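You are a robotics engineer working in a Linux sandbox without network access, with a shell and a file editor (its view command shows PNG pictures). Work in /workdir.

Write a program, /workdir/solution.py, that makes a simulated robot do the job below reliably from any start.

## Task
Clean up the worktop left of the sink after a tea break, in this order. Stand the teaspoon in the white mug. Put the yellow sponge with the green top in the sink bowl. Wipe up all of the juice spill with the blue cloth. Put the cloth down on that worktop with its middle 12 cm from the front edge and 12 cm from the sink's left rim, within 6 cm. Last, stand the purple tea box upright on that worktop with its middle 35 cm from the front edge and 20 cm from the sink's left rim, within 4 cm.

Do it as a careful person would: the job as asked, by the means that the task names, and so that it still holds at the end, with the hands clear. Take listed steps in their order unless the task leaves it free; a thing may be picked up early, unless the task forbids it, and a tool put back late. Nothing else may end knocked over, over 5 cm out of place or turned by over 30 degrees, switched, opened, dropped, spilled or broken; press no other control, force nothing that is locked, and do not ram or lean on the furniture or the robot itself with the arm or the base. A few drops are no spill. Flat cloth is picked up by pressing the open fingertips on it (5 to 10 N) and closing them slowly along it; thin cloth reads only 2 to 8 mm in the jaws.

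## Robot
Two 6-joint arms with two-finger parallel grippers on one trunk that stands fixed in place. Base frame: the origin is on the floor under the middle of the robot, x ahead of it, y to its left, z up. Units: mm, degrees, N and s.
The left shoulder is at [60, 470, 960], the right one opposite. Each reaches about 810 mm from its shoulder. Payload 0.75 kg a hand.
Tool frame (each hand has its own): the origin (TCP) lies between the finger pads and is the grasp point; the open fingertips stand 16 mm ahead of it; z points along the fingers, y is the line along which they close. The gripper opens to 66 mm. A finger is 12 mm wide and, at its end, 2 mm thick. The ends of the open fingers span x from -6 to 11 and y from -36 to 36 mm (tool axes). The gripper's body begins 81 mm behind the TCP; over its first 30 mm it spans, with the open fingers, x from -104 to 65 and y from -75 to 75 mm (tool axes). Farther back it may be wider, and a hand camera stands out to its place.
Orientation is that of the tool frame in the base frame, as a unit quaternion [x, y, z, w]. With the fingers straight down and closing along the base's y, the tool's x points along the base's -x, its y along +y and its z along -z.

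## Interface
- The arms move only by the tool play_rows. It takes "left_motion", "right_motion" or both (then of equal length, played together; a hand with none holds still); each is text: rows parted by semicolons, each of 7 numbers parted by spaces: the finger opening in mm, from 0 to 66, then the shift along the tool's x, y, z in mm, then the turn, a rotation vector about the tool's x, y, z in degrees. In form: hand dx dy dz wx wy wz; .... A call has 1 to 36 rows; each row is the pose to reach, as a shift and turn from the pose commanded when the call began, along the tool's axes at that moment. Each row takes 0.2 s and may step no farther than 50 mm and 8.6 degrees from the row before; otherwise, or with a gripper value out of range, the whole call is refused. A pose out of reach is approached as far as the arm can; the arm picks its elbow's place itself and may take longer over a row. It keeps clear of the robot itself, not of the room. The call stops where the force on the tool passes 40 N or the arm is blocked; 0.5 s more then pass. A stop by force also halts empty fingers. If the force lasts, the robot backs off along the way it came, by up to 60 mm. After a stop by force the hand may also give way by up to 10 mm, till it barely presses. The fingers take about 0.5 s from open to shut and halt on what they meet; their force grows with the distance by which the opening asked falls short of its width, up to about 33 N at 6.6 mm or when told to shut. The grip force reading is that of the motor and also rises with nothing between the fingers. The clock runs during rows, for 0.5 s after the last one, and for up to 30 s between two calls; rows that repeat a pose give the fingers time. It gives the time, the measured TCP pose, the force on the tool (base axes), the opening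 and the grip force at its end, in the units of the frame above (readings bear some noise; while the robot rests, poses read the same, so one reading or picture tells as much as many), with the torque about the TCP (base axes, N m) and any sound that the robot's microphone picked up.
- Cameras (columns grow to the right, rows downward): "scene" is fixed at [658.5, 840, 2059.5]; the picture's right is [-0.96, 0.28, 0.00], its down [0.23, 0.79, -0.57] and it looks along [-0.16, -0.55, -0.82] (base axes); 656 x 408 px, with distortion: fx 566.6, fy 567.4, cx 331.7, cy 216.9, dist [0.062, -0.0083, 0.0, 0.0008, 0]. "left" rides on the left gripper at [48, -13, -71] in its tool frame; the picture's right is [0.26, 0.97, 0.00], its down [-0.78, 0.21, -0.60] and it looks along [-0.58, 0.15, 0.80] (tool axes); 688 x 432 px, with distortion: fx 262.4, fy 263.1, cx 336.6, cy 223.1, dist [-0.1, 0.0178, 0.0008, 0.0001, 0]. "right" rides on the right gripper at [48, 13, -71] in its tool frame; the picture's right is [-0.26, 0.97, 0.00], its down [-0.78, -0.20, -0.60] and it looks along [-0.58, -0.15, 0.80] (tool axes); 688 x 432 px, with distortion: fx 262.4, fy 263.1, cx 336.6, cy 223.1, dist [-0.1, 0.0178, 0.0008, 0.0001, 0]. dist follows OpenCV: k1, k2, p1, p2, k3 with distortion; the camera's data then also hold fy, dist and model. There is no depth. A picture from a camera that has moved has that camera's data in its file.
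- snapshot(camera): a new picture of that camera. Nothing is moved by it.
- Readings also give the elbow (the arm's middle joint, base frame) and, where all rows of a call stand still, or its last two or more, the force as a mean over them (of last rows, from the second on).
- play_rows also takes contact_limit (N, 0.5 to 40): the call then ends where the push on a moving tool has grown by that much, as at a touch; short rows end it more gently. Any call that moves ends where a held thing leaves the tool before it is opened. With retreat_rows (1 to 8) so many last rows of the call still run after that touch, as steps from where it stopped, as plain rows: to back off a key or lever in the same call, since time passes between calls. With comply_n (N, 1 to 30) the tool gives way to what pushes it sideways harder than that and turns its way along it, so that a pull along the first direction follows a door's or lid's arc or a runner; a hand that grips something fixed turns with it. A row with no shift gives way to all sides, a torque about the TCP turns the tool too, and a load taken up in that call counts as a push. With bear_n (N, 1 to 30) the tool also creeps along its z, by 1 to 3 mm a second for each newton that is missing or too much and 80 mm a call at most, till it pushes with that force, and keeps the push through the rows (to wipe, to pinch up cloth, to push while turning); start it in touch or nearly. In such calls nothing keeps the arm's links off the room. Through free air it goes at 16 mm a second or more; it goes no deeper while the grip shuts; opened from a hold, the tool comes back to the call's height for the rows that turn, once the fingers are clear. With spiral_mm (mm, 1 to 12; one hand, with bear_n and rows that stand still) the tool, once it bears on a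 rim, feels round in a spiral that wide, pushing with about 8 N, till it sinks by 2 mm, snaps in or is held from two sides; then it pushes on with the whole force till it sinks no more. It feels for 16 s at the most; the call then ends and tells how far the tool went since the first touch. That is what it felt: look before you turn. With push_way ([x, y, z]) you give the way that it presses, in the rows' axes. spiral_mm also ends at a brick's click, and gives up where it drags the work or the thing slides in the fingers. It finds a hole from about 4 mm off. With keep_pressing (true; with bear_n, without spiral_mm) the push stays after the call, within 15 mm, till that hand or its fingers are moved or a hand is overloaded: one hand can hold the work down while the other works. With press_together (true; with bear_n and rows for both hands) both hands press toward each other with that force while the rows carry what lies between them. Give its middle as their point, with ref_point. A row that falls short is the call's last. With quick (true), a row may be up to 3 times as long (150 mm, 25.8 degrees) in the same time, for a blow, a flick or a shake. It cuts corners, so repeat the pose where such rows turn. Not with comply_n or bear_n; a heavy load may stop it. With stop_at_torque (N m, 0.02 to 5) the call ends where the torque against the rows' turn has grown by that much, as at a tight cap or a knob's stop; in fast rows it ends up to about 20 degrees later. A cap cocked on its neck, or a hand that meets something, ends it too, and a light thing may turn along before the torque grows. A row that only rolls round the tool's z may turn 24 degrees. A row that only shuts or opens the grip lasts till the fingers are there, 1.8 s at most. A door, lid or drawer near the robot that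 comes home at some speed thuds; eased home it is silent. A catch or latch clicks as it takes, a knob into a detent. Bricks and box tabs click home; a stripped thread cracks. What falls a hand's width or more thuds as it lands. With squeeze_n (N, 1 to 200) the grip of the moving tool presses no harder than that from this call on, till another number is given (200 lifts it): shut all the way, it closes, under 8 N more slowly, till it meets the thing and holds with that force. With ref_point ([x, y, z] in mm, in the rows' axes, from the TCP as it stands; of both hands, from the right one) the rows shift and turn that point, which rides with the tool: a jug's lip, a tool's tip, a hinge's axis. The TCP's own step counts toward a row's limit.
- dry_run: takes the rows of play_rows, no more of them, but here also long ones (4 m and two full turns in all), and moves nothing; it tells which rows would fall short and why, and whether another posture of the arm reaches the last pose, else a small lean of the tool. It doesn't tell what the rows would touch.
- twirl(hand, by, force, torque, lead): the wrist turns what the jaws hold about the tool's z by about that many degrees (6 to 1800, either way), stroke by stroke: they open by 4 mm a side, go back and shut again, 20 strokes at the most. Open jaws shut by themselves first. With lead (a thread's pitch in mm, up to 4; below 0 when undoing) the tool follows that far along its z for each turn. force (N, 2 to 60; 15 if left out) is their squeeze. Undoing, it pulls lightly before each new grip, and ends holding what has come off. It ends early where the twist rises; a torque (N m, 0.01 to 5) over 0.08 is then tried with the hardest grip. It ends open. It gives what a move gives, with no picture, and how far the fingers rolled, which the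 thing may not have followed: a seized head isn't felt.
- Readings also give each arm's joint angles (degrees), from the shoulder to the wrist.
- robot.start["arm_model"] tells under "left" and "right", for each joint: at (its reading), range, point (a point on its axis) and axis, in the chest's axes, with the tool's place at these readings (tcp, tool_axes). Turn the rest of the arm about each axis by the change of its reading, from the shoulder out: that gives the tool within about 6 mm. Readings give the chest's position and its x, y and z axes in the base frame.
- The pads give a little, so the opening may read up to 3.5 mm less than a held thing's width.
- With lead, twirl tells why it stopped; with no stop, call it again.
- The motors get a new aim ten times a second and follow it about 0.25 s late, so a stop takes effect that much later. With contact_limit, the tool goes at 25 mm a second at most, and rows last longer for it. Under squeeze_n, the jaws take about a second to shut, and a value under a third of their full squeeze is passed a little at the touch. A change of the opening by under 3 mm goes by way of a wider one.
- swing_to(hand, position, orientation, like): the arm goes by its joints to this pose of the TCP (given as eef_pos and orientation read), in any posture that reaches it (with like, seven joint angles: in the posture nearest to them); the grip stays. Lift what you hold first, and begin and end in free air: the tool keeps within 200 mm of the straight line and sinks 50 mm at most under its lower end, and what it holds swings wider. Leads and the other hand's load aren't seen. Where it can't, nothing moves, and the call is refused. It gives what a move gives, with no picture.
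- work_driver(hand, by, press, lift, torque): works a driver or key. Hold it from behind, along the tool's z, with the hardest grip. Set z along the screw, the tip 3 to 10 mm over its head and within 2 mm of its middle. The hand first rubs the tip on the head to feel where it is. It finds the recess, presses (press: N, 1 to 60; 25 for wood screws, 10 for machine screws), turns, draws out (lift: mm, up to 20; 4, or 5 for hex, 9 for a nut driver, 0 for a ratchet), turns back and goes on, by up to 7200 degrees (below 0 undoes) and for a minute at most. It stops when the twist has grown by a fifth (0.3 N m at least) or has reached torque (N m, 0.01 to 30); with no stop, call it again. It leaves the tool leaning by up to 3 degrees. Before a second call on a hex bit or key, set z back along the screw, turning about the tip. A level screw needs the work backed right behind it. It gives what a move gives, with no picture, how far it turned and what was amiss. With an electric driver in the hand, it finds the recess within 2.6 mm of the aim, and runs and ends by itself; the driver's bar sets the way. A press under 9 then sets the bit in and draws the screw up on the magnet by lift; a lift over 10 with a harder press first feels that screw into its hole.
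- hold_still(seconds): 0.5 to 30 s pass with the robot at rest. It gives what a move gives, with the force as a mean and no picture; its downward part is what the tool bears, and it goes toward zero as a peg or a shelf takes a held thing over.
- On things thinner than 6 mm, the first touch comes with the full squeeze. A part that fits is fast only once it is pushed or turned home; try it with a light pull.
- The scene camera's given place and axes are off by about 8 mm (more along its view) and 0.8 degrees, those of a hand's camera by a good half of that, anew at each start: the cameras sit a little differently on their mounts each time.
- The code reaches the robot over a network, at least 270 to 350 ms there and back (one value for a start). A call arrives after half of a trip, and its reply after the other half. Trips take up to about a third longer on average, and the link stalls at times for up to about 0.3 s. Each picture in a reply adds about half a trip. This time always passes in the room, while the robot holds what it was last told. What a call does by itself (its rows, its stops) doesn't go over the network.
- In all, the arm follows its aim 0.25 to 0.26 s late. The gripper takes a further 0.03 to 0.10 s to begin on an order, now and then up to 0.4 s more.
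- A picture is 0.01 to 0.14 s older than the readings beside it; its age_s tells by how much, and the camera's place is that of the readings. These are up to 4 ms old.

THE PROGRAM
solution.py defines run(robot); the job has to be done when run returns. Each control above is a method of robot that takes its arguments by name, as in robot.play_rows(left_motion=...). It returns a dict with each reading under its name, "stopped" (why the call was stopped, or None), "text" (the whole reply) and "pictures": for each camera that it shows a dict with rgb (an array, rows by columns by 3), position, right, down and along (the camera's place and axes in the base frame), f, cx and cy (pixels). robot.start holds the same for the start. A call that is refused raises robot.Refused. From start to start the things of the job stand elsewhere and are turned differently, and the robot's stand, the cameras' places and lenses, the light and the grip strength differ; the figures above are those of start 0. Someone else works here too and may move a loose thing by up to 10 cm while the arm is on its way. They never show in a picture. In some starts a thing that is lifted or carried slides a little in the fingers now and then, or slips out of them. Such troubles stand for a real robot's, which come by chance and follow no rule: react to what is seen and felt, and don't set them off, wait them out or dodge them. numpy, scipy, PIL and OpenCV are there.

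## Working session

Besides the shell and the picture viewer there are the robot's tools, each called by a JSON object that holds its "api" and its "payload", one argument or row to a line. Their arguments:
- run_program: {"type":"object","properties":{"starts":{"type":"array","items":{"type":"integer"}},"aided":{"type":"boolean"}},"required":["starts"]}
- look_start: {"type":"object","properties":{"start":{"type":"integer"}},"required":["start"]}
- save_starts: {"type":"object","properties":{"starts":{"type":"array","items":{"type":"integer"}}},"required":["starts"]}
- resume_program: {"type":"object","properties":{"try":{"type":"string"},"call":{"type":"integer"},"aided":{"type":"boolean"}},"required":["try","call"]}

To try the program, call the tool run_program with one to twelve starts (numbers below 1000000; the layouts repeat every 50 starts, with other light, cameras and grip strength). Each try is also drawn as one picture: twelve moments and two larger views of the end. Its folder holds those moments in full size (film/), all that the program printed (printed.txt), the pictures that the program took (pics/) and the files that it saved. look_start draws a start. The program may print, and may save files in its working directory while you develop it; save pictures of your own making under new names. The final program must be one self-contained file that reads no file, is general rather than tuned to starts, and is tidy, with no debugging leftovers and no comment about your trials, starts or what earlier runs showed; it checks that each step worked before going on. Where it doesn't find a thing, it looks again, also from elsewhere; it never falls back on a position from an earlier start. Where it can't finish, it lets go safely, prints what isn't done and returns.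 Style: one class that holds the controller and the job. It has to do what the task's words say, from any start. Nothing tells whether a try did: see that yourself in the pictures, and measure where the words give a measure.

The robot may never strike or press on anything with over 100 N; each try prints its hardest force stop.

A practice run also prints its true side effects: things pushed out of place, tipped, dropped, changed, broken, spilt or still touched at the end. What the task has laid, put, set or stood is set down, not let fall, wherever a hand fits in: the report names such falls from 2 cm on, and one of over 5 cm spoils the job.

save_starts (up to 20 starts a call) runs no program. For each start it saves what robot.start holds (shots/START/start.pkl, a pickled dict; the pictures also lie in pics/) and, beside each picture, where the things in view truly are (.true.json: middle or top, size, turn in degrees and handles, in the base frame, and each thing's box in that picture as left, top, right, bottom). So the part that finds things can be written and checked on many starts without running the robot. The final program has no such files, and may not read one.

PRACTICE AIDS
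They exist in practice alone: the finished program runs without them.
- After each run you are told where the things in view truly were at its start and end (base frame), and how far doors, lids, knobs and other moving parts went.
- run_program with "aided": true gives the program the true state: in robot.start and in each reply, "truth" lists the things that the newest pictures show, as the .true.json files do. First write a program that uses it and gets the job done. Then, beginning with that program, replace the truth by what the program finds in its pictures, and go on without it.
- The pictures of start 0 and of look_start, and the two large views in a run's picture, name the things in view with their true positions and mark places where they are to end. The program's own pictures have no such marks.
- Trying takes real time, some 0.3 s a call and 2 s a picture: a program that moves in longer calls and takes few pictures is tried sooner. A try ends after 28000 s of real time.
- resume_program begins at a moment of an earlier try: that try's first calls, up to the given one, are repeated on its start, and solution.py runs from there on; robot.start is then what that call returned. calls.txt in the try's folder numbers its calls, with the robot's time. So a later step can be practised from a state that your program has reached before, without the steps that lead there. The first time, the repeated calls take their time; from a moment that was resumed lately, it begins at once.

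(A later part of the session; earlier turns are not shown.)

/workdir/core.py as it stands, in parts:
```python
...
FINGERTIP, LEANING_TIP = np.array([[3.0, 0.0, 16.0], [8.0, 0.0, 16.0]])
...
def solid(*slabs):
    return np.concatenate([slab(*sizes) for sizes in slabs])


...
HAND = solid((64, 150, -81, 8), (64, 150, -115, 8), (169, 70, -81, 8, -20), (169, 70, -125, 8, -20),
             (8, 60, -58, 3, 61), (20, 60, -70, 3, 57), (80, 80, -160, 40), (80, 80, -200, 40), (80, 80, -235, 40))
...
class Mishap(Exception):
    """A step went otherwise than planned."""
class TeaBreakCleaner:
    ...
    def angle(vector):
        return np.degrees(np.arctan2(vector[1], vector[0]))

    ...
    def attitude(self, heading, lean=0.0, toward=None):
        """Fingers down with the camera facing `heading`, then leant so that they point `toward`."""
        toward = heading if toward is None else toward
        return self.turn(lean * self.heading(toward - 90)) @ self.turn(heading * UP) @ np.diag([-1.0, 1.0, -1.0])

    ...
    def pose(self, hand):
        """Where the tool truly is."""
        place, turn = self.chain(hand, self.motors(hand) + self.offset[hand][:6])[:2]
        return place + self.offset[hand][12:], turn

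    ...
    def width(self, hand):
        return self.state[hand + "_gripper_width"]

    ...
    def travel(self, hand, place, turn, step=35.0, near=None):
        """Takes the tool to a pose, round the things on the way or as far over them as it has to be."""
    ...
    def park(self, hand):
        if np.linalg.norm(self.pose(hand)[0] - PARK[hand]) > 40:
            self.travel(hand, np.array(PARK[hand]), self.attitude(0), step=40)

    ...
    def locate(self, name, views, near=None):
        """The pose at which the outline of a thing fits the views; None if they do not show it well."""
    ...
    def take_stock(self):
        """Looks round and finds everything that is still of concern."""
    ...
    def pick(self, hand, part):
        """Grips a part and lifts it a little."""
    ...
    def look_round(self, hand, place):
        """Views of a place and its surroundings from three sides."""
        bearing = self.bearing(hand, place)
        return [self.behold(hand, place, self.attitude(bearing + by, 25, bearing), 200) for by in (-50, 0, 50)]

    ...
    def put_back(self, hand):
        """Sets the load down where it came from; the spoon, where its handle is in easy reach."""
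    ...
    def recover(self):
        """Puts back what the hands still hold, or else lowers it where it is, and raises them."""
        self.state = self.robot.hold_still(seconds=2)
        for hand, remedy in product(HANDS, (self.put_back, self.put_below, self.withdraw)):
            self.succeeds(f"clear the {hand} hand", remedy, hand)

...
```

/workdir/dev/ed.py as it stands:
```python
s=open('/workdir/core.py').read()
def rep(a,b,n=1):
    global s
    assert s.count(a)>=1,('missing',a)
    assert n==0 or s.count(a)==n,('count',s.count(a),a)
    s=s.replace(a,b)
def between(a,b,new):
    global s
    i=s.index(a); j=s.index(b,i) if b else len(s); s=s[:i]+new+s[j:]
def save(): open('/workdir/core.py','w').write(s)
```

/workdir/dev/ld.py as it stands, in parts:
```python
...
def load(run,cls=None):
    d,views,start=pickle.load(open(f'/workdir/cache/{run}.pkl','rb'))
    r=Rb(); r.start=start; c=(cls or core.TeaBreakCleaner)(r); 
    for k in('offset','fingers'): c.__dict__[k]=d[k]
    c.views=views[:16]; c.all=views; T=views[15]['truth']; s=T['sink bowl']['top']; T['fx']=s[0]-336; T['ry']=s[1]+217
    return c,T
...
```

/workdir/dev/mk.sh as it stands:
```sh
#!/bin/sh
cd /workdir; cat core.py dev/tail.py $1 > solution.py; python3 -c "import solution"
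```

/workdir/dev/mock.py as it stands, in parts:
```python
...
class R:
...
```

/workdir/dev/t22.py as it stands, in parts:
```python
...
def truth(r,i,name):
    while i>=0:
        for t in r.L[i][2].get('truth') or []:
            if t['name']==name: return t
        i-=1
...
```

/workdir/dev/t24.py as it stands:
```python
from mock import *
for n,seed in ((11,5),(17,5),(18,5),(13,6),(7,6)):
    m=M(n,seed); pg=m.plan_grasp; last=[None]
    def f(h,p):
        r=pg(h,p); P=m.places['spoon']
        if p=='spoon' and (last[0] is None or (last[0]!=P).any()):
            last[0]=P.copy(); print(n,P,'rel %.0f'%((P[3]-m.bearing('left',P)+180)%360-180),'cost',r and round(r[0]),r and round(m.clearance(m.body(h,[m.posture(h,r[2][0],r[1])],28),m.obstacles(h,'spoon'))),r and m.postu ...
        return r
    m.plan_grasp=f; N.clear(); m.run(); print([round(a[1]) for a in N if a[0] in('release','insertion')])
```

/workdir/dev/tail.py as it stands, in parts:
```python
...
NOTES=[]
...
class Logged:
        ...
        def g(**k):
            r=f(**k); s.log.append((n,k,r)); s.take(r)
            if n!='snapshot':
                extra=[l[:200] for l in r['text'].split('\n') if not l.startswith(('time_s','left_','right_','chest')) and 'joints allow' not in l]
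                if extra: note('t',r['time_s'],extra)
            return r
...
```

```bash
cd /workdir && cat > /tmp/p8.py <<'EOF'
import sys; sys.path.insert(0,'/workdir/dev')
from ed import *
between('# The room that a hand needs','# The room that the handle of a spoon','''# Where a hand takes the spoon by its handle, and the room that it needs there, from the spoon's bowl.
HAND_ON_SPOON = np.r_[[FINGERTIP], HAND, solid((28, 60, -15), (46, 88, -45))] * [1, 1, -1] + [-89, 0, 16]
''')
save()
EOF
python3 /tmp/p8.py; cd dev; python3 t24.py | grep -v "job is" | cut -c1-70; cat > e_fetch.py <<'EOF'

def experiment(c,r):
    c.take_stock(); c.park('right'); g=np.random.default_rng(int(c.corner[0]*1000)); g0=c.grasps; O=[]
    for k in range(4):
        try:
            lean=[15,47,30,40][k]
            c.grasps=lambda h,p:[(a+g.uniform(0,4)+(abs(np.degrees(np.arccos(-t[2,2]))-lean)>2)*20,t,x) for a,t,x in g0(h,p)]
            c.pick('left',"spoon's bowl"); L=c.load['left']; t=r.truth['teaspoon']; f0=L['foot'].copy()
            o='ln%.0f sk%.0f w%.0f tilt%s z%s'%(np.degrees(np.arccos(-L['turn'][2,2])),(c.angle(L['turn'][:,1])-L['home'][3])%180-90,c.width('left'),t['tilt'],t['foot_top_z'])
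            c.put_back('left'); p,R=c.pose('left'); want=np.r_[(p+R@f0)[:2],850,L['home'][3]+c.angle((R@L['turn'].T)[:,0])]
            got=c.locate('spoon',c.look_round('left',want[:3]),want); print(o,None if got is None else ((got-want+180)%360-180).round(),r.truth['teaspoon']['tilt'])
            if got is None: raise Mishap('lost')
            c.places['spoon']=got
        except Mishap as e: print(e); c.recover(); c.take_stock()
    c.grasps=g0; n=len(NOTES); bad=0
    for k in range(14):
        try:
            c.travel('left',np.array([430,200,1080.])+g.uniform(-30,30,3),c.attitude(g.uniform(-60,30),10),30)
            c.travel('left',np.array([470,300,1090.])+g.uniform(-30,30,3),c.attitude(g.uniform(-50,-10),80),30)
        except (Mishap,r.Refused) as e: print(e); c.recover()
    print('short',sum('out of reach' in l for l in NOTES[n:]))
EOF
cd ..; sh dev/mk.sh dev/e_fetch.py
```

```text
11 [500.  73. 850. 161.] rel -157 cost 86 61 [ 43.  55.  44. -14.  56.
fetch l ln15,e59
11 [356. 350. 850. 116.] rel 138 cost 6 12 [ 34.  22. 100.  -5.  70. -
[16, 6]
17 [463.  38. 850. 135.] rel -178 cost 84 27 [47. 53. 46. -1. 51.  7.]
fetch l ln15,e58
17 [408. 264. 850. 125.] rel 156 cost 6 36 [ 37.  40.  68.  -2.  83. -
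[10, 6]
18 [604.  72. 850. 182.] rel -142 cost None None None
fetch l ln40,e63
18 [367. 381. 850.  92.] rel 108 cost 7 12 [ 31.  11. 115.   2.  55. -
[24, 3]
13 [542. 150. 850. 319.] rel -7 cost 29 14 [ 31.  34.  77.  -2.  70. 1
fetch l ln15,e65
13 [570. 165. 850. 319.] rel -10 cost 9 11 [ 28.  31.  84.   1.  56. -
[9, 5]
7 [512. -26. 850. 455.] rel 143 cost None None None
fetch l ln40,e65
7 [313. 102. 850. 485.] rel -179 cost 19 5 [56. 42. 63. -0. 76. -3.]
[67, 6]
```

{"api": "run_program", "payload": {
  "starts": [168,162,165,158],
  "aided": true
}}

```text
start 168: the program ran to its end; ended at 630 s after 296 calls; force stops 0; side effects: none; picture: runs/024_start168/film.png
truly, at the start (base frame, mm): teaspoon middle [574.0, 157.0, 857.0], turned -139.0 degrees; mug white top [590.0, 337.0, 857.0], turned -90.0 degrees; sponge middle [351.0, 20.0, 866.0]; sink bowl top [625.0, -317.0, 712.0], turned -90.0 degrees; blue cloth middle [344.0, -203.0, 856.0], its own corners [[295.0, -90.0, 851.0], [297.0, -108.0, 860.0], [311.0, -93.0, 857.0], [309.0, -98.0, 855.0]], 27% lying open; left worktop top [638.0, 530.0, 850.0], turned -90.0 degrees; tea box middle [357.0, 180.0, 889.0], turned -67.0 degrees; mug middle [590.0, 319.0, 897.0], turned -90.0 degrees
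truly, at the end (base frame, mm): teaspoon middle [497.0, 95.0, 857.0], turned 162.0 degrees; mug white top [590.0, 337.0, 857.0], turned -90.0 degrees; sponge middle [351.0, 20.0, 866.0]; sink bowl top [625.0, -317.0, 712.0], turned -90.0 degrees; blue cloth middle [344.0, -203.0, 856.0], its own corners [[295.0, -90.0, 851.0], [297.0, -108.0, 860.0], [311.0, -93.0, 857.0], [309.0, -98.0, 855.0]], 27% lying open; left worktop top [638.0, 530.0, 850.0], turned -90.0 degrees; tea box middle [357.0, 180.0, 889.0], turned -67.0 degrees; mug middle [590.0, 319.0, 897.0], turned -90.0 degrees
the spoon has left the fingers
the left arm was stopped: stopped in row 5 (left hand): the held thing left the tool; the commanded pose is now the measured one
the spoon does not stay in its place
the spoon does not stay in its place
short 1

start 162: the program ran to its end; ended at 539 s after 254 calls; force stops 0; side effects: none; picture: runs/024_start162/film.png
truly, at the start (base frame, mm): teaspoon middle [514.0, 14.0, 857.0], turned -90.0 degrees; mug white top [602.0, 270.0, 857.0], turned -61.0 degrees; sponge middle [388.0, 64.0, 866.0]; sink bowl top [625.0, -317.0, 712.0], turned -90.0 degrees; blue cloth middle [344.0, -203.0, 856.0], its own corners [[295.0, -90.0, 851.0], [297.0, -108.0, 860.0], [311.0, -93.0, 857.0], [309.0, -98.0, 855.0]], 27% lying open; left worktop top [638.0, 530.0, 850.0], turned -90.0 degrees; tea box middle [383.0, 176.0, 889.0], turned 174.0 degrees; mug middle [611.0, 254.0, 897.0], turned -61.0 degrees
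truly, at the end (base frame, mm): teaspoon middle [485.0, 338.0, 857.0], turned -54.0 degrees; mug white top [602.0, 270.0, 857.0], turned -61.0 degrees; sponge middle [388.0, 64.0, 866.0]; sink bowl top [625.0, -317.0, 712.0], turned -90.0 degrees; blue cloth middle [344.0, -203.0, 856.0], its own corners [[295.0, -90.0, 851.0], [297.0, -108.0, 860.0], [311.0, -93.0, 857.0], [309.0, -98.0, 855.0]], 27% lying open; left worktop top [638.0, 530.0, 850.0], turned -90.0 degrees; tea box middle [383.0, 176.0, 889.0], turned 174.0 degrees; mug middle [611.0, 254.0, 897.0], turned -61.0 degrees
ln40 sk13 w27 tilt13 z[869.0, 893.0] [12.  4.  0.  2.] 13
the spoon does not stay in its place
the left arm was stopped: stopped in row 5 (left hand): the held thing left the tool; the commanded pose is now the measured one
ln41 sk-49 w7 tilt95 z[870.0, 910.0] [ 22.  -1.   0. -63.] 18
short 0

start 165: the program ran to its end; ended at 540 s after 264 calls; force stops 0; side effects: none; picture: runs/024_start165/film.png
truly, at the start (base frame, mm): teaspoon middle [411.0, 175.0, 857.0], turned 97.0 degrees; mug white top [565.0, 340.0, 857.0], turned 21.0 degrees; sponge middle [350.0, 22.0, 866.0]; sink bowl top [625.0, -317.0, 712.0], turned -90.0 degrees; blue cloth middle [344.0, -203.0, 856.0], its own corners [[295.0, -90.0, 851.0], [297.0, -108.0, 860.0], [311.0, -93.0, 857.0], [309.0, -98.0, 855.0]], 27% lying open; tea box middle [327.0, 170.0, 889.0], turned -90.0 degrees; mug middle [582.0, 346.0, 897.0], turned 21.0 degrees
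truly, at the end (base frame, mm): teaspoon middle [441.0, 359.0, 857.0], turned 158.0 degrees; sponge middle [350.0, 22.0, 866.0]; sink bowl top [625.0, -317.0, 712.0], turned -90.0 degrees; blue cloth middle [344.0, -203.0, 856.0], its own corners [[295.0, -90.0, 851.0], [297.0, -108.0, 860.0], [311.0, -93.0, 857.0], [309.0, -98.0, 855.0]], 27% lying open; left worktop top [638.0, 530.0, 850.0], turned -90.0 degrees; tea box middle [327.0, 170.0, 889.0], turned -90.0 degrees; mug middle [582.0, 346.0, 897.0], turned 21.0 degrees
ln15 sk49 w27 tilt13 z[871.0, 891.0] [-1.  8.  0. 30.] 13
the left arm was stopped: stopped in row 5 (left hand): the held thing left the tool; the commanded pose is now the measured one
ln31 sk36 w8 tilt91 z[863.0, 908.0] [ 7. 21.  0. 33.] 18
the spoon has left the fingers
short 0

start 158: the program ran to its end; ended at 586 s after 270 calls; force stops 0; side effects: none; picture: runs/024_start158/film.png
truly, at the start (base frame, mm): teaspoon middle [524.0, 186.0, 857.0], turned 88.0 degrees; mug white top [621.0, 321.0, 857.0], turned 108.0 degrees; sponge middle [399.0, 96.0, 866.0]; sink bowl top [676.0, -267.0, 712.0], turned -90.0 degrees; blue cloth middle [394.0, -153.0, 856.0], its own corners [[345.0, -40.0, 851.0], [347.0, -58.0, 860.0], [361.0, -43.0, 857.0], [359.0, -48.0, 855.0]], 27% lying open; left worktop top [688.0, 580.0, 850.0], turned -90.0 degrees; tea box middle [413.0, 231.0, 889.0], turned 170.0 degrees; mug middle [615.0, 338.0, 897.0], turned 108.0 degrees
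truly, at the end (base frame, mm): teaspoon middle [435.0, 356.0, 857.0], turned 137.0 degrees; mug white top [621.0, 321.0, 857.0], turned 108.0 degrees; sponge middle [399.0, 96.0, 866.0]; sink bowl top [676.0, -267.0, 712.0], turned -90.0 degrees; blue cloth middle [394.0, -153.0, 856.0], its own corners [[345.0, -40.0, 851.0], [347.0, -58.0, 860.0], [361.0, -43.0, 857.0], [359.0, -48.0, 855.0]], 27% lying open; left worktop top [688.0, 580.0, 850.0], turned -90.0 degrees; tea box middle [401.0, 231.0, 889.0], turned 171.0 degrees; mug middle [615.0, 338.0, 897.0], turned 108.0 degrees
the spoon has left the fingers
the spoon has left the fingers
the spoon has left the fingers
ln30 sk-15 w29 tilt6 z[877.0, 894.0] [-0. -2.  0. -0.] 13
short 0
```

```bash
cd /workdir && ls && wc -l core.py && ls dev && ls runs 2>/dev/null | tail -5
```

```text
cache
core.py
dev
pics
runs
shots
solution.py
start0
v
1369 core.py
ba.py
base0.py
base1.py
boxfit.py
cache.py
core_v1.py
core_v2.py
core_v3.py
core_v4.py
core_v5.py
e1.py
e2.py
e3.py
e4.py
e5.py
e6.py
e_box.py
e_fetch.py
e_sp2.py
e_sponge.py
ed.py
fing.py
fr.py
fric.py
inhand.py
kin.py
lab.py
lat.py
lay.py
ld.py
mk.sh
mock.py
mont.py
nt.sh
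replay.py
res.py
sg.py
sm.py
sn2.py
snaps.py
sp.py
spill.py
stub10.py
t1.py
t10.py
t11.py
t12.py
t13.py
t14.py
t15.py
t16.py
t2.py
t20.py
t21.py
t22.py
t23.py
t24.py
t3.py
t4.py
t5.py
t6.py
t7.py
t8.py
t9.py
tail.py
tp.py
tr.py
023_start169
024_start158
024_start162
024_start165
024_start168
```

```bash
cd /workdir && sed -n 1,480p core.py
```

```text
"""Clears the worktop after a tea break: spoon, sponge, spill, cloth, tea box."""
from collections import namedtuple
from itertools import product

import cv2
import numpy as np
from scipy import ndimage
from scipy.optimize import least_squares
from scipy.spatial import ConvexHull
from scipy.spatial.transform import Rotation

# Where things are to end: mm from the front edge and from the sink's left rim.
CLOTH_GOAL, BOX_GOAL = (120, 120), (350, 200)
SINK_DEPTH = 138
ATTEMPTS = 5

HANDS = ("left", "right")
OTHER = {"left": "right", "right": "left"}
JOINTS = [0, 1, 3, 4, 5, 6]
UP = np.array([0.0, 0.0, 1.0])
# Degrees by which the joints trail their command: against their motion, and under the arm's weight.
FRICTION = np.array([0.11, 0.45, 0.34, 0.12, 0.18, 0.17])
SAG = np.array([0.0, 0.05, 0.4, 0.0, 0.0, 0.0])
SHOULDER_FRICTION_PER_MM, SHOULDER_SAG_PER_MM = 0.00102, 0.00247
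# The straighter the elbow (degrees), the more of the joints' friction reads as a force on the tool.
LEAST_ELBOW, EASY_ELBOW = 39.0, 52.0
# Likely errors of an arm: six joints (degrees), camera place (mm), camera axes (degrees), shoulder place (mm).
OFFSET_SPREAD = [1.5, 0.4, 0.5, 3, 3, 3, 5, 5, 6, 0.4, 0.4, 0.4, 3, 3, 2]
# Straight edges of the outline of an open finger, in the tool frame.
FINGER_EDGES = np.array([[[14.5, 48.3, -15], [8.9, 37.3, 12]],
                         [[5.5, 33.0, 15.7], [1.0, 33.0, 15.7]],
                         [[-2.7, 33.3, 12], [-12.4, 36.0, -15]]])
# Views of the first look round: x, y, z, heading of the hand, outward lean, sideways lean.
SURVEY = {
    "left": [(330, 330, 1140, 10, 0, 0), (330, 150, 1140, -10, 5, 0), (420, 110, 1080, -70, 5, 12),
             (480, 300, 1130, -100, 5, -5), (400, 420, 1080, -50, -8, 10), (520, 260, 1100, -20, 20, -10),
             (470, 160, 1105, 50, 12, 0), (420, 260, 1070, 100, -5, 10), (380, 200, 1150, 25, 10, -12)],
    "right": [(310, -330, 1140, 0, 0, 0), (420, -200, 1090, -70, 0, 10), (330, -130, 1130, -15, 5, -10),
              (400, -20, 1090, 20, 20, 8), (460, -160, 1115, 90, 12, 0), (380, -120, 1060, 130, -5, -10),
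              (350, -250, 1120, 55, 10, 10)],
}
PARK = {"left": (270, 480, 1130), "right": (270, -420, 1130)}

# What a pixel shows. GREY is the warm grey of china, steel and tea bags; BARE is the bluish worktop;
# a STREAK is too thin to show a tint of its own.
HIDDEN, BARE, GREY, BROWN, JUICE, YELLOW, GREEN, BLUE, PURPLE, STREAK = range(10)
# Corners of a shut finger's cross-sections from its tip to its root, in the tool frame.
FINGER = np.array([[[x, y, z] for x in span for y in (0, thick)] for z, span, thick in
                   ((16.5, (-3, 10), 3), (-15, (-13, 15), 16), (-45, (-23, 23), 30), (-75, (-30, 30), 40))], float)
# The middle of the fingertips, and where they touch the worktop when the hand leans.
FINGERTIP, LEANING_TIP = np.array([[3.0, 0.0, 16.0], [8.0, 0.0, 16.0]])
CELL = 4.0
GRID = np.dstack([*np.mgrid[180:900:CELL, -520:760:CELL], np.zeros((180, 320))])


def slab(length, width, height, corner=1.0, ahead=0.0):
    """Points round a level rectangle with round corners."""
    around = np.radians(np.arange(11.25, 360, 22.5))
    ways = np.c_[np.cos(around), np.sin(around)]
    flat = np.sign(ways) * [length / 2 - corner, width / 2 - corner] + corner * ways + [ahead, 0]
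    flat = np.concatenate([np.linspace(a, b, int(np.linalg.norm(b - a) / 20) + 1, endpoint=False)
                           for a, b in zip(flat, np.roll(flat, -1, 0))])
    return np.c_[flat, np.full(len(flat), height)]


def solid(*slabs):
    return np.concatenate([slab(*sizes) for sizes in slabs])


# Each thing as layers: the colours of a layer, and the convex pieces whose outline has these colours.
THINGS = {
    "tea box": [([GREY, BROWN, JUICE, PURPLE], [solid((136, 64, 0), (136, 64, 35), (139, 56, 77))]),
                ([GREY, BROWN, JUICE], [solid((137, 54, 77))])],
    "mug": [([GREY, BROWN], [solid((74, 74, 3, 37), (78, 78, 40, 39), (78, 78, 94, 39)),
                             solid((26, 12, 82, 4, 50), (36, 12, 73, 4, 54)),
                             solid((10, 12, 73, 4, 67), (10, 12, 52, 4, 73), (10, 12, 36, 4, 68)),
                             solid((10, 12, 36, 4, 68), (14, 12, 12, 4, 42))])],
    "sponge": [([GREEN, YELLOW], [solid((92, 62, 2, 5), (92, 62, 30, 5))])],
    "spoon": [([GREY, BROWN, STREAK], [solid((47, 8, 8, 4), (32, 28, 7, 14)),
                                       solid((45, 7, 7, 3, -90), (45, 7, 8, 3, -90)),
                                       solid((47, 4, 8, 2, -44), (47, 4, 9, 2, -44))])],
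}
# What shows of a spoon that stands in the mug, from the mug's foot.
SPOON_HANDLE = [([GREY, BROWN, STREAK], [solid((4, 6, 100, 2, 37), (4, 7, 127, 2, 49))])]
SPONGE_ON_ITS_SIDE = [([GREEN, YELLOW], [solid((92, 30, 2, 5), (92, 30, 64, 5))])]
# The rail, the camera bar and the wrist of a hand, in the tool frame.
HAND = solid((64, 150, -81, 8), (64, 150, -115, 8), (169, 70, -81, 8, -20), (169, 70, -125, 8, -20),
             (8, 60, -58, 3, 61), (20, 60, -70, 3, 57), (80, 80, -160, 40), (80, 80, -200, 40), (80, 80, -235, 40))
# The plate and the post on which an arm stands, from its shoulder.
STAND = [solid((400, 1000, -120, 1, -60), (400, 1000, -70, 1, -60)), solid((200, 200, -70, 100), (130, 130, 45, 65))]
# How each part is gripped: the thing that it belongs to, the opening on the way to it,
# how far over the grip the fingers are clear of it, the squeeze, and the least width that it reads.
Grip = namedtuple("Grip", "thing opening hover squeeze least")
GRIPS = {"spoon": Grip("spoon", 28.0, 20, 200, 0.7), "spoon's bowl": Grip("spoon", 62.0, 20, 7, 0.7),
         "sponge": Grip("sponge", 66.0, 35, 4, 15.0), "cloth": Grip("cloth", 66.0, 20, 200, 1.2),
         "tea box": Grip("tea box", 66.0, 38, 18, 54.0)}
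# Where a hand takes the spoon by its handle, and the room that it needs there, from the spoon's bowl.
HAND_ON_SPOON = np.r_[[FINGERTIP], HAND, solid((28, 60, -15), (46, 88, -45))] * [1, 1, -1] + [-89, 0, 16]
# The room that the handle of a spoon in the mug may take.
SPOON_IN_MUG = solid((78, 78, 94, 39), (120, 120, 130, 60), (90, 90, 142, 45))


class Mishap(Exception):
    """A step went otherwise than planned."""


class TeaBreakCleaner:
    """The controller of both arms, the perception and the job."""

    def __init__(self, robot):
        self.robot = robot
        self.state = robot.start
        self.model, self.mount, self.offset, self.opening, self.fingers = {}, {}, {}, {}, {}
        self.aim, self.way, self.attitudes = {}, {}, {}
        self.views, self.cast, self.places, self.load = [], {}, {}, {}
        self.cloth = self.spill = self.soiled = self.corner = self.worktop = self.sink = None
        self.shapes, self.wanted = dict(THINGS, handle=SPOON_HANDLE), list(THINGS)
        self.top, self.attempt = 850.0, 0
        chest, axes = np.array(self.state["chest position"]), np.array(self.state["chest axes"])
        for hand in HANDS:
            given = self.state["arm_model"][hand]
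            axis = np.array(given["axis"])[JOINTS] @ axes
            self.model[hand] = dict(
                at=np.array(given["at"])[JOINTS], range=np.array(given["range"])[JOINTS],
                point=np.array(given["point"])[JOINTS] @ axes + chest,
                axis=axis / np.linalg.norm(axis, axis=1, keepdims=True),
                tcp=np.array(given["tcp"]) @ axes + chest, tool=self.frame(np.array(given["tool_axes"]) @ axes))
            self.model[hand]["upright"] = self.chain(hand, np.zeros(6))
            place, turn = self.read_pose(hand)
            picture = self.state["pictures"][hand]
            self.mount[hand] = (turn.T @ (picture["position"] - place), turn.T @ self.camera_axes(picture))
            self.offset[hand] = np.zeros(15)
            self.opening[hand] = 66.0
            self.aim[hand], self.way[hand], self.attitudes[hand] = self.motors(hand), np.zeros(6), turn

    # ------------------------------------------------------------------ geometry

    @staticmethod
    def turn(vector):
        """Rotation matrices of rotation vectors in degrees."""
        return Rotation.from_rotvec(vector, degrees=True).as_matrix()

    @staticmethod
    def turn_vector(matrix):
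        return Rotation.from_matrix(matrix).as_rotvec(degrees=True)

    @staticmethod
    def frame(axes):
        """The rotation matrix nearest to three rounded axes."""
        u, _, vt = np.linalg.svd(np.array(axes, float).T)
        return u @ vt

    def camera_axes(self, picture):
        return self.frame([picture["right"], picture["down"], picture["along"]])

    @staticmethod
    def heading(degrees):
        return np.array([np.cos(np.radians(degrees)), np.sin(np.radians(degrees)), 0.0])

    @staticmethod
    def angle(vector):
        return np.degrees(np.arctan2(vector[1], vector[0]))

    def bearing(self, hand, place):
        """Direction from the shoulder to a place, seen from above."""
        return self.angle(np.asarray(place[:2]) - self.model[hand]["point"][0, :2])

    def attitude(self, heading, lean=0.0, toward=None):
        """Fingers down with the camera facing `heading`, then leant so that they point `toward`."""
        toward = heading if toward is None else toward
        return self.turn(lean * self.heading(toward - 90)) @ self.turn(heading * UP) @ np.diag([-1.0, 1.0, -1.0])

    # ---------------------------------------------------------------- kinematics

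    def chain(self, hand, joints):
        """Tool place and axes, joint axes and joint points for joint angles (..., 6)."""
        model = self.model[hand]
        change = np.asarray(joints) - model["at"]
        turns = self.turn((change[..., None] * model["axis"]).reshape(-1, 3)).reshape(change.shape + (3, 3))
        total = np.broadcast_to(np.eye(3), change.shape[:-1] + (3, 3))
        place, axes, points = np.zeros(change.shape[:-1] + (3,)), [], []
        for j, link in enumerate(np.diff(model["point"], axis=0, prepend=0)):
            place = place + total @ link
            points.append(place)
            axes.append(total @ model["axis"][j])
            total = total @ turns[..., j, :, :]
        place = place + total @ (model["tcp"] - model["point"][-1])
        return place, total @ model["tool"], np.stack(axes, -2), np.stack(points, -2)

    def solve(self, hand, place, turn):
        """The elbow-up joint angles for a tool pose; the arm is stretched toward one that lies too far."""
        tcp, _, axes, (_, shoulder, elbow, _, wrist, _) = self.model[hand]["upright"]
        upper, fore, tool = np.linalg.norm([elbow - shoulder, wrist - elbow, tcp - wrist], axis=1)
        x, y, z = place - tool * turn[:, 2] - shoulder
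        bend = np.arccos(min((x * x + y * y + z * z - upper ** 2 - fore ** 2) / (2 * upper * fore), 1))
        lift = np.arctan2(np.hypot(x, y), z) - np.arctan2(fore * np.sin(bend), upper + fore * np.cos(bend))
        swing, kink = np.arctan2(y, x), np.arcsin((elbow - shoulder)[0] / upper)
        rest = Rotation.from_euler("ZY", [swing, lift + bend]).as_matrix().T @ turn
        joints = [swing, lift - kink, bend + kink, np.arctan2(rest[1, 2], rest[0, 2]),
                  np.arccos(min(rest[2, 2], 1)), np.arctan2(rest[2, 1], -rest[2, 0])]
        return np.degrees(joints) * axes.sum(1).round()

    def posture(self, hand, place, turn, near=None, elbow=LEAST_ELBOW):
        """Motor angles that truly put the tool at a pose, with the wrist as in `near`; None if there are none."""
        joints = self.solve(hand, place - self.offset[hand][12:], turn)
        both = np.array([joints, joints * [1, 1, 1, 1, -1, 1] + [0, 0, 0, 180, 0, 180]]) - self.offset[hand][:6]
        both = (both + 180) % 360 - 180
        motors = both[int(abs(joints[3]) > 130) if near is None else np.abs(both - near)[:, 3].argmin()]
        low, high = self.model[hand]["range"].T
        inside = np.all(motors > low + 3) and np.all(motors < high - 3) and motors[2] > elbow
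        return motors if inside and (near is None or np.abs(motors - near).max() < 180) else None

    def read_pose(self, hand):
        turn = Rotation.from_quat(self.state[hand + "_orientation"]).as_matrix()
        return np.array(self.state[hand + "_eef_pos"]), turn

    def motors(self, hand, pose=None):
        """Motor angles, made finer by the read tool pose."""
        joints = np.array(self.state[hand + "_joint angles"])[JOINTS]
        place, turn = pose or self.read_pose(hand)
        for _ in range(2):
            now, now_turn, axes, points = self.chain(hand, joints)
            error = np.r_[place - now, 200 * np.radians(self.turn_vector(turn @ now_turn.T))]
            slopes = np.c_[np.cross(axes, now - points), 200 * axes]
            joints = joints + np.degrees(np.linalg.solve(slopes @ slopes.T + 100 * np.eye(6), slopes @ error))
        return joints

    def pose(self, hand):
        """Where the tool truly is."""
        place, turn = self.chain(hand, self.motors(hand) + self.offset[hand][:6])[:2]
        return place + self.offset[hand][12:], turn

    # -------------------------------------------------------------------- motion

    def command(self, hand, joints, way):
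        """The tool pose to ask for, so that joints which turn `way` come to rest at these angles."""
        reach = np.linalg.norm((self.chain(hand, joints)[0] - self.model[hand]["point"][0])[:2])
        friction, sag = FRICTION.copy(), SAG.copy()
        friction[1] += SHOULDER_FRICTION_PER_MM * reach
        sag[1] += SHOULDER_SAG_PER_MM * reach
        return joints + way * friction - sag

    def play(self, hand, path, rest=0, **options):
        """Runs the motors through a list of angles, a row each."""
        anchor, way = self.aim[hand], self.way[hand]
        stages = [(anchor, way)]
        for joints in path:
            moved = np.abs(joints - anchor) > 0.06
            new_way, anchor = np.where(moved, np.sign(joints - anchor), way), np.where(moved, joints, anchor)
            if np.any(new_way[1:3] != way[1:3]):
                stages.append((stages[-1][0], new_way))
            way = new_way
            stages.append((joints, way))
        stages += stages[-1:] * rest
        stops = 0
        while len(stages) > 1:
            places, turns = self.chain(hand, np.array([self.command(hand, *stage) for stage in stages[:37]]))[:2]
            rows = np.c_[(places - places[0]) @ turns[0], self.turn_vector(turns[0].T @ turns)][1:]
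            rows = rows[np.cumsum(np.linalg.norm(rows[:, 3:], axis=1) > 160) == 0]
            text = "; ".join(" ".join(f"{value:.2f}" for value in (self.opening[hand], *row)) for row in rows)
            self.state = self.robot.play_rows(**{hand + "_motion": text}, **options)
            stop = self.state["stopped"]
            place, turn = self.read_pose(hand)
            reached = np.argmin(np.linalg.norm(places - place, axis=1) + 200 * np.linalg.norm(turns - turn, axis=(1, 2)))
            if stop:
                stops, stages = stops + 1, [(self.motors(hand), np.zeros(6))] + stages[reached:]
            elif "out of reach" in self.state["text"]:
                # A row may fall short where the wrist passes through straight; other rows get past that.
                stops, stages, now = stops + 1, stages[min(reached + 4, len(stages) - 1):], self.motors(hand)
                detour = [now, *self.route(hand, now, stages[0][0], 16 / stops)[:-1]]
                stages = [(joints, stages[0][1]) for joints in detour] + stages
            else:
                stages = stages[len(rows):]
            self.aim[hand], self.way[hand] = stages[0]
            # Fingers that sink into something soft, and the friction of a stretched arm, set off stops in vain.
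            if stops > 3 or stop and len(path) and not ("force" in stop and self.aim[hand][2] < EASY_ELBOW):
                self.attitudes[hand] = self.pose(hand)[1]
                raise Mishap(f"the {hand} arm was stopped: {stop or 'a pose is out of reach'}")
            if hand in self.load and not self.holds(hand):
                self.attitudes[hand] = self.pose(hand)[1]
                raise Mishap(f"the {self.load[hand]['name']} has left the fingers")

    def route(self, hand, start, goal, step=35.0, bow=0.0):
        """Motor angles, `step` mm or 7 degrees apart, that take the tool along a line bowed to its left.

        A load whose tilt matters keeps it on the way, if it has about the same one at both ends.
        """
        share = np.linspace(0, 1, 40)[:, None]
        joints = start + share * (goal - start) + self.offset[hand][:6]
        places, turns = self.chain(hand, joints)[:2]
        span, ups = places[-1] - places[0], turns[:, 2]
        line = places[0] + share * span + bow * np.sin(np.pi * share) * self.heading(self.angle(span) + 90)
        if hand in self.load and self.load[hand]["name"] != "sponge" and ups[0] @ ups[-1] > 0.8:
            ups = ups[0] + share * (ups[-1] - ups[0])
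        for _ in range(8):
            places, turns, axes, points = self.chain(hand, joints)
            errors = np.c_[line - places, 200 * np.cross((turns @ ups[..., None])[..., 0], UP)]
            slopes = np.dstack([np.cross(axes, places[:, None] - points), 200 * axes * [1, 1, 0]])
            change = np.linalg.solve(slopes @ slopes.transpose(0, 2, 1) + 900 * np.eye(6), slopes @ errors[..., None])
            joints = joints + np.degrees(change[..., 0])
        swings = np.linalg.norm(self.turn_vector(turns[1:] @ turns[:-1].transpose(0, 2, 1)), axis=1)
        lengths = np.linalg.norm(np.diff(places, axis=0), axis=1)
        rows = np.r_[0, np.cumsum(np.max([lengths / step, swings / 7, np.abs(np.diff(joints[:, 3])) / 8], 0) + 1e-6)]
        marks = np.linspace(0, rows[-1], int(rows[-1]) + 2)[1:]
        return np.array([np.interp(marks, rows, angles) for angles in joints.T]).T - self.offset[hand][:6]

    def move(self, hand, place, turn=None, step=35.0, pressing=False, **options):
        """Takes the tool straight to a pose. A pressing tool goes on from where it was sent, not from where it is."""
        if not pressing:
            self.aim[hand] = self.motors(hand)
        turn = self.attitudes[hand] if turn is None else turn
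        goal = self.posture(hand, place, turn, self.aim[hand], LEAST_ELBOW - 10)
        if goal is None:
            raise Mishap(f"the {hand} hand cannot reach {np.round(place)}")
        self.attitudes[hand] = turn
        self.play(hand, self.route(hand, self.aim[hand], goal, step), **options)

    def settle(self, hand, place):
        """Comes down to a place in two moves, so that the second mends what the soft joints leave of the first."""
        for height in (6, 0):
            self.move(hand, place + height * UP, step=8, rest=1)

    def press(self, hand, place, lowest, lag=4.0):
        """Lowers the tool from the place that it was last sent to, till something holds it back by `lag` mm.

        Gives the place that it is sent to then, or None where it gets to the lowest height unhindered.
        """
        aim, least = np.array(place, float), np.inf
        while True:
            height = self.pose(hand)[0][2]
            least = min(least, height - aim[2])
            if height - aim[2] > least + lag:
                return aim
            if height < lowest + 1:
                return None
            aim[2] -= 3
            self.move(hand, aim, rest=1, pressing=True)

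    def grip(self, hand, opening, rows=1, **options):
        """Sets the opening of the fingers with the arm at rest."""
        self.opening[hand] = opening
        self.play(hand, [], rest=rows, **options)

    def width(self, hand):
        return self.state[hand + "_gripper_width"]

    # ------------------------------------------------------------------ planning

    def body(self, hand, motors, opening=None, loaded=True):
        """Points on the hand, its load and the forearm, for a list of motor angles."""
        places, turns, _, points = self.chain(hand, np.array(motors) + self.offset[hand][:6])
        half = (self.width(hand) if opening is None else opening) / 2
        finger = np.linspace(FINGER[:-1], FINGER[1:], 3).reshape(-1, 3) + [0, half, 0]
        own = [HAND, finger, finger * [1, -1, 1]]
        own += [self.load[hand]["points"]] if loaded and hand in self.load else []
        cloud = places[:, None] + np.concatenate(own) @ turns.transpose(0, 2, 1)
        forearm = np.linspace(points[:, 2], points[:, 4], 12) - 45 * UP
        return np.r_[cloud.reshape(-1, 3), forearm.reshape(-1, 3)] + self.offset[hand][12:]

    def obstacles(self, hand, but=None):
        """The bounding planes of each piece that a hand has to keep clear of."""
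        pieces = self.pieces(but) + [piece + self.model[hand]["point"][1] for piece in STAND]
        if "mug" in self.places and "spoon" not in [*self.places, *(load["name"] for load in self.load.values())]:
            pieces += self.placed([SPOON_IN_MUG], self.places["mug"])
        if hand == "right" and self.sink is not None:
            pieces += [self.spot(*np.meshgrid(depths, lefts, (-200, 0))).reshape(-1, 3)
                       for depths, lefts in (((0, self.sink + 40), (-600, 0)), ((0, 600), (-55, 0)))]
        other = self.body(OTHER[hand], [self.motors(OTHER[hand])])
        return ([np.unique(ConvexHull(piece).equations.round(3), axis=0) for piece in pieces]
                + [ConvexHull(other[::7]).equations - [0, 0, 0, 30]])

    @staticmethod
    def clearance(points, obstacles):
        return min(((points @ planes[:, :3].T + planes[:, 3]).max(1).min() for planes in obstacles), default=np.inf)

    def lifted(self, hand, place, turn, height, near=None, elbow=EASY_ELBOW):
        """The place at a height over this one, drawn toward the shoulder as far as the arm needs."""
        for inward in range(0, 300, 6):
            above = np.r_[place[:2], max(height, place[2])] - inward * self.heading(self.bearing(hand, place))
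            if self.posture(hand, above, turn, near, elbow) is not None:
                return above
        raise Mishap(f"the {hand} hand cannot get above {np.round(place)}")

    def raised(self, hand, motors, height):
        """The motor angles that take the tool up to a height from these."""
        place, turn = self.chain(hand, motors + self.offset[hand][:6])[:2]
        place = place + self.offset[hand][12:]
        elbow = np.interp(height - place[2], (20, 120), (min(motors[2] - 1, LEAST_ELBOW), EASY_ELBOW))
        return self.posture(hand, self.lifted(hand, place, turn, height, motors, elbow), turn, motors, elbow)

    def rise(self, hand, by, step=15.0):
        place, turn = self.pose(hand)[0], self.attitudes[hand]
        self.move(hand, self.lifted(hand, place, turn, place[2] + by, self.motors(hand), LEAST_ELBOW - 2), turn, step)

    def travel(self, hand, place, turn, step=35.0, near=None):
        """Takes the tool to a pose, round the things on the way or as far over them as it has to be."""
        ends = self.motors(hand), self.posture(hand, place, turn, near)
        if ends[1] is None:
            raise Mishap(f"the {hand} hand cannot reach {np.round(place)}")
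        obstacles, (low, high) = self.obstacles(hand), self.model[hand]["range"].T
        levels, best, most = (self.pose(hand)[0][2], place[2]), None, -np.inf
        first, last = (min(self.clearance(self.body(hand, [end]), obstacles) - 3, 12) for end in ends)
        heights = np.arange(min(levels), max(self.top + 280, *levels) + 1, 20)
        for height, bow in product(heights, (0, 50, -50) if hand in self.load else (0,)):
            tops = [self.raised(hand, end, height) for end in ends]
            legs = [(self.route(hand, ends[0], tops[0], step), first)] if height > levels[0] else []
            legs.append((self.route(hand, *tops, step, bow), 15))
            legs += [(self.route(hand, tops[1], ends[1], step), last)] if height > levels[1] else []
            path = np.concatenate([leg for leg, _ in legs])
            margin = min(*(self.clearance(self.body(hand, leg), obstacles) - room for leg, room in legs),
                         5 * np.minimum(path - low, high - path).min(),
                         2 * (path[:, 2].min() - min(ends[0][2], ends[1][2], tops[0][2], tops[1][2], EASY_ELBOW) + 3))
            if margin > most:
                best, most = path, margin
            if margin > 0:
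                break
        self.aim[hand], self.attitudes[hand] = ends[0], turn
        self.play(hand, best, rest=1)

    def park(self, hand):
        if np.linalg.norm(self.pose(hand)[0] - PARK[hand]) > 40:
            self.travel(hand, np.array(PARK[hand]), self.attitude(0), step=40)

    def choose(self, hand, options, obstacles, room=15.0, **form):
        """Of options (cost, turn, places), the cheapest that is in easy reach and has room; None if there is none.

        Each new attempt at a step weighs them a little differently.
        """
        best, least = None, np.inf
        whims = np.random.default_rng(self.attempt).uniform(0, 1.5 * self.attempt, len(options))
        for cost, index in sorted((option[0] + whim, i) for i, (option, whim) in enumerate(zip(options, whims))):
            if cost >= least:
                break
            _, turn, places = options[index]
            motors = [None]
            for place in places:
                motors.append(self.posture(hand, place, turn, motors[-1]))
                if motors[-1] is None:
                    break
            else:
                _, _, elbow, twist, bend, roll = np.abs(motors[1:]).T
                strains = [EASY_ELBOW - elbow.min(), elbow.max() - 138, 20 - bend.min(), roll.max() - 143]
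                cost += (np.maximum(strains, 0) ** 2).sum() / 30 + 0.02 * (twist.max() + roll.max())
                if cost < least:
                    free = self.clearance(self.body(hand, motors[1:], **form), obstacles)
                    cost += max(room - free, 0) ** 2 / 8
                    if cost < least and free > -12:
                        best, least = (cost, turn, places), cost
        return best

    # ------------------------------------------------------------------- cameras

    def look(self, hand):
        """A new view of a hand's camera."""
        view = dict(self.robot.snapshot(camera=hand)["pictures"][hand], hand=hand, opening=self.width(hand))
        shift, axes = self.mount[hand]
        turn = self.camera_axes(view) @ axes.T
        view["motors"] = self.motors(hand, (view["position"] - turn @ shift, turn))
        view["eye"], view["axes"] = self.camera_pose(hand, view["motors"], self.offset[hand])
        return view

    def true_mount(self, hand, offset):
        shift, axes = self.mount[hand]
        return shift + offset[6:9], self.turn(offset[9:12]) @ axes

    def camera_pose(self, hand, motors, offset):
        place, turn = self.chain(hand, motors + offset[:6])[:2]
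        shift, axes = self.true_mount(hand, offset)
        return place + offset[12:] + turn @ shift, turn @ axes

    @staticmethod
    def project(view, points, camera=None):
        """Pixels (..., 2) of points (..., 3); far outside the picture for what is out of view."""
        eye, axes = camera or (view["eye"], view["axes"])
        local = (points - eye) @ axes
        depth = np.maximum(local[..., 2], 1e-3)
        x, y = local[..., 0] / depth, local[..., 1] / depth
        k1, k2, p1, p2, k3 = view.get("dist", np.zeros(5))
        r2 = np.minimum(x * x + y * y, 9.0)
        radial = 1 + r2 * (k1 + r2 * (k2 + r2 * k3))
```

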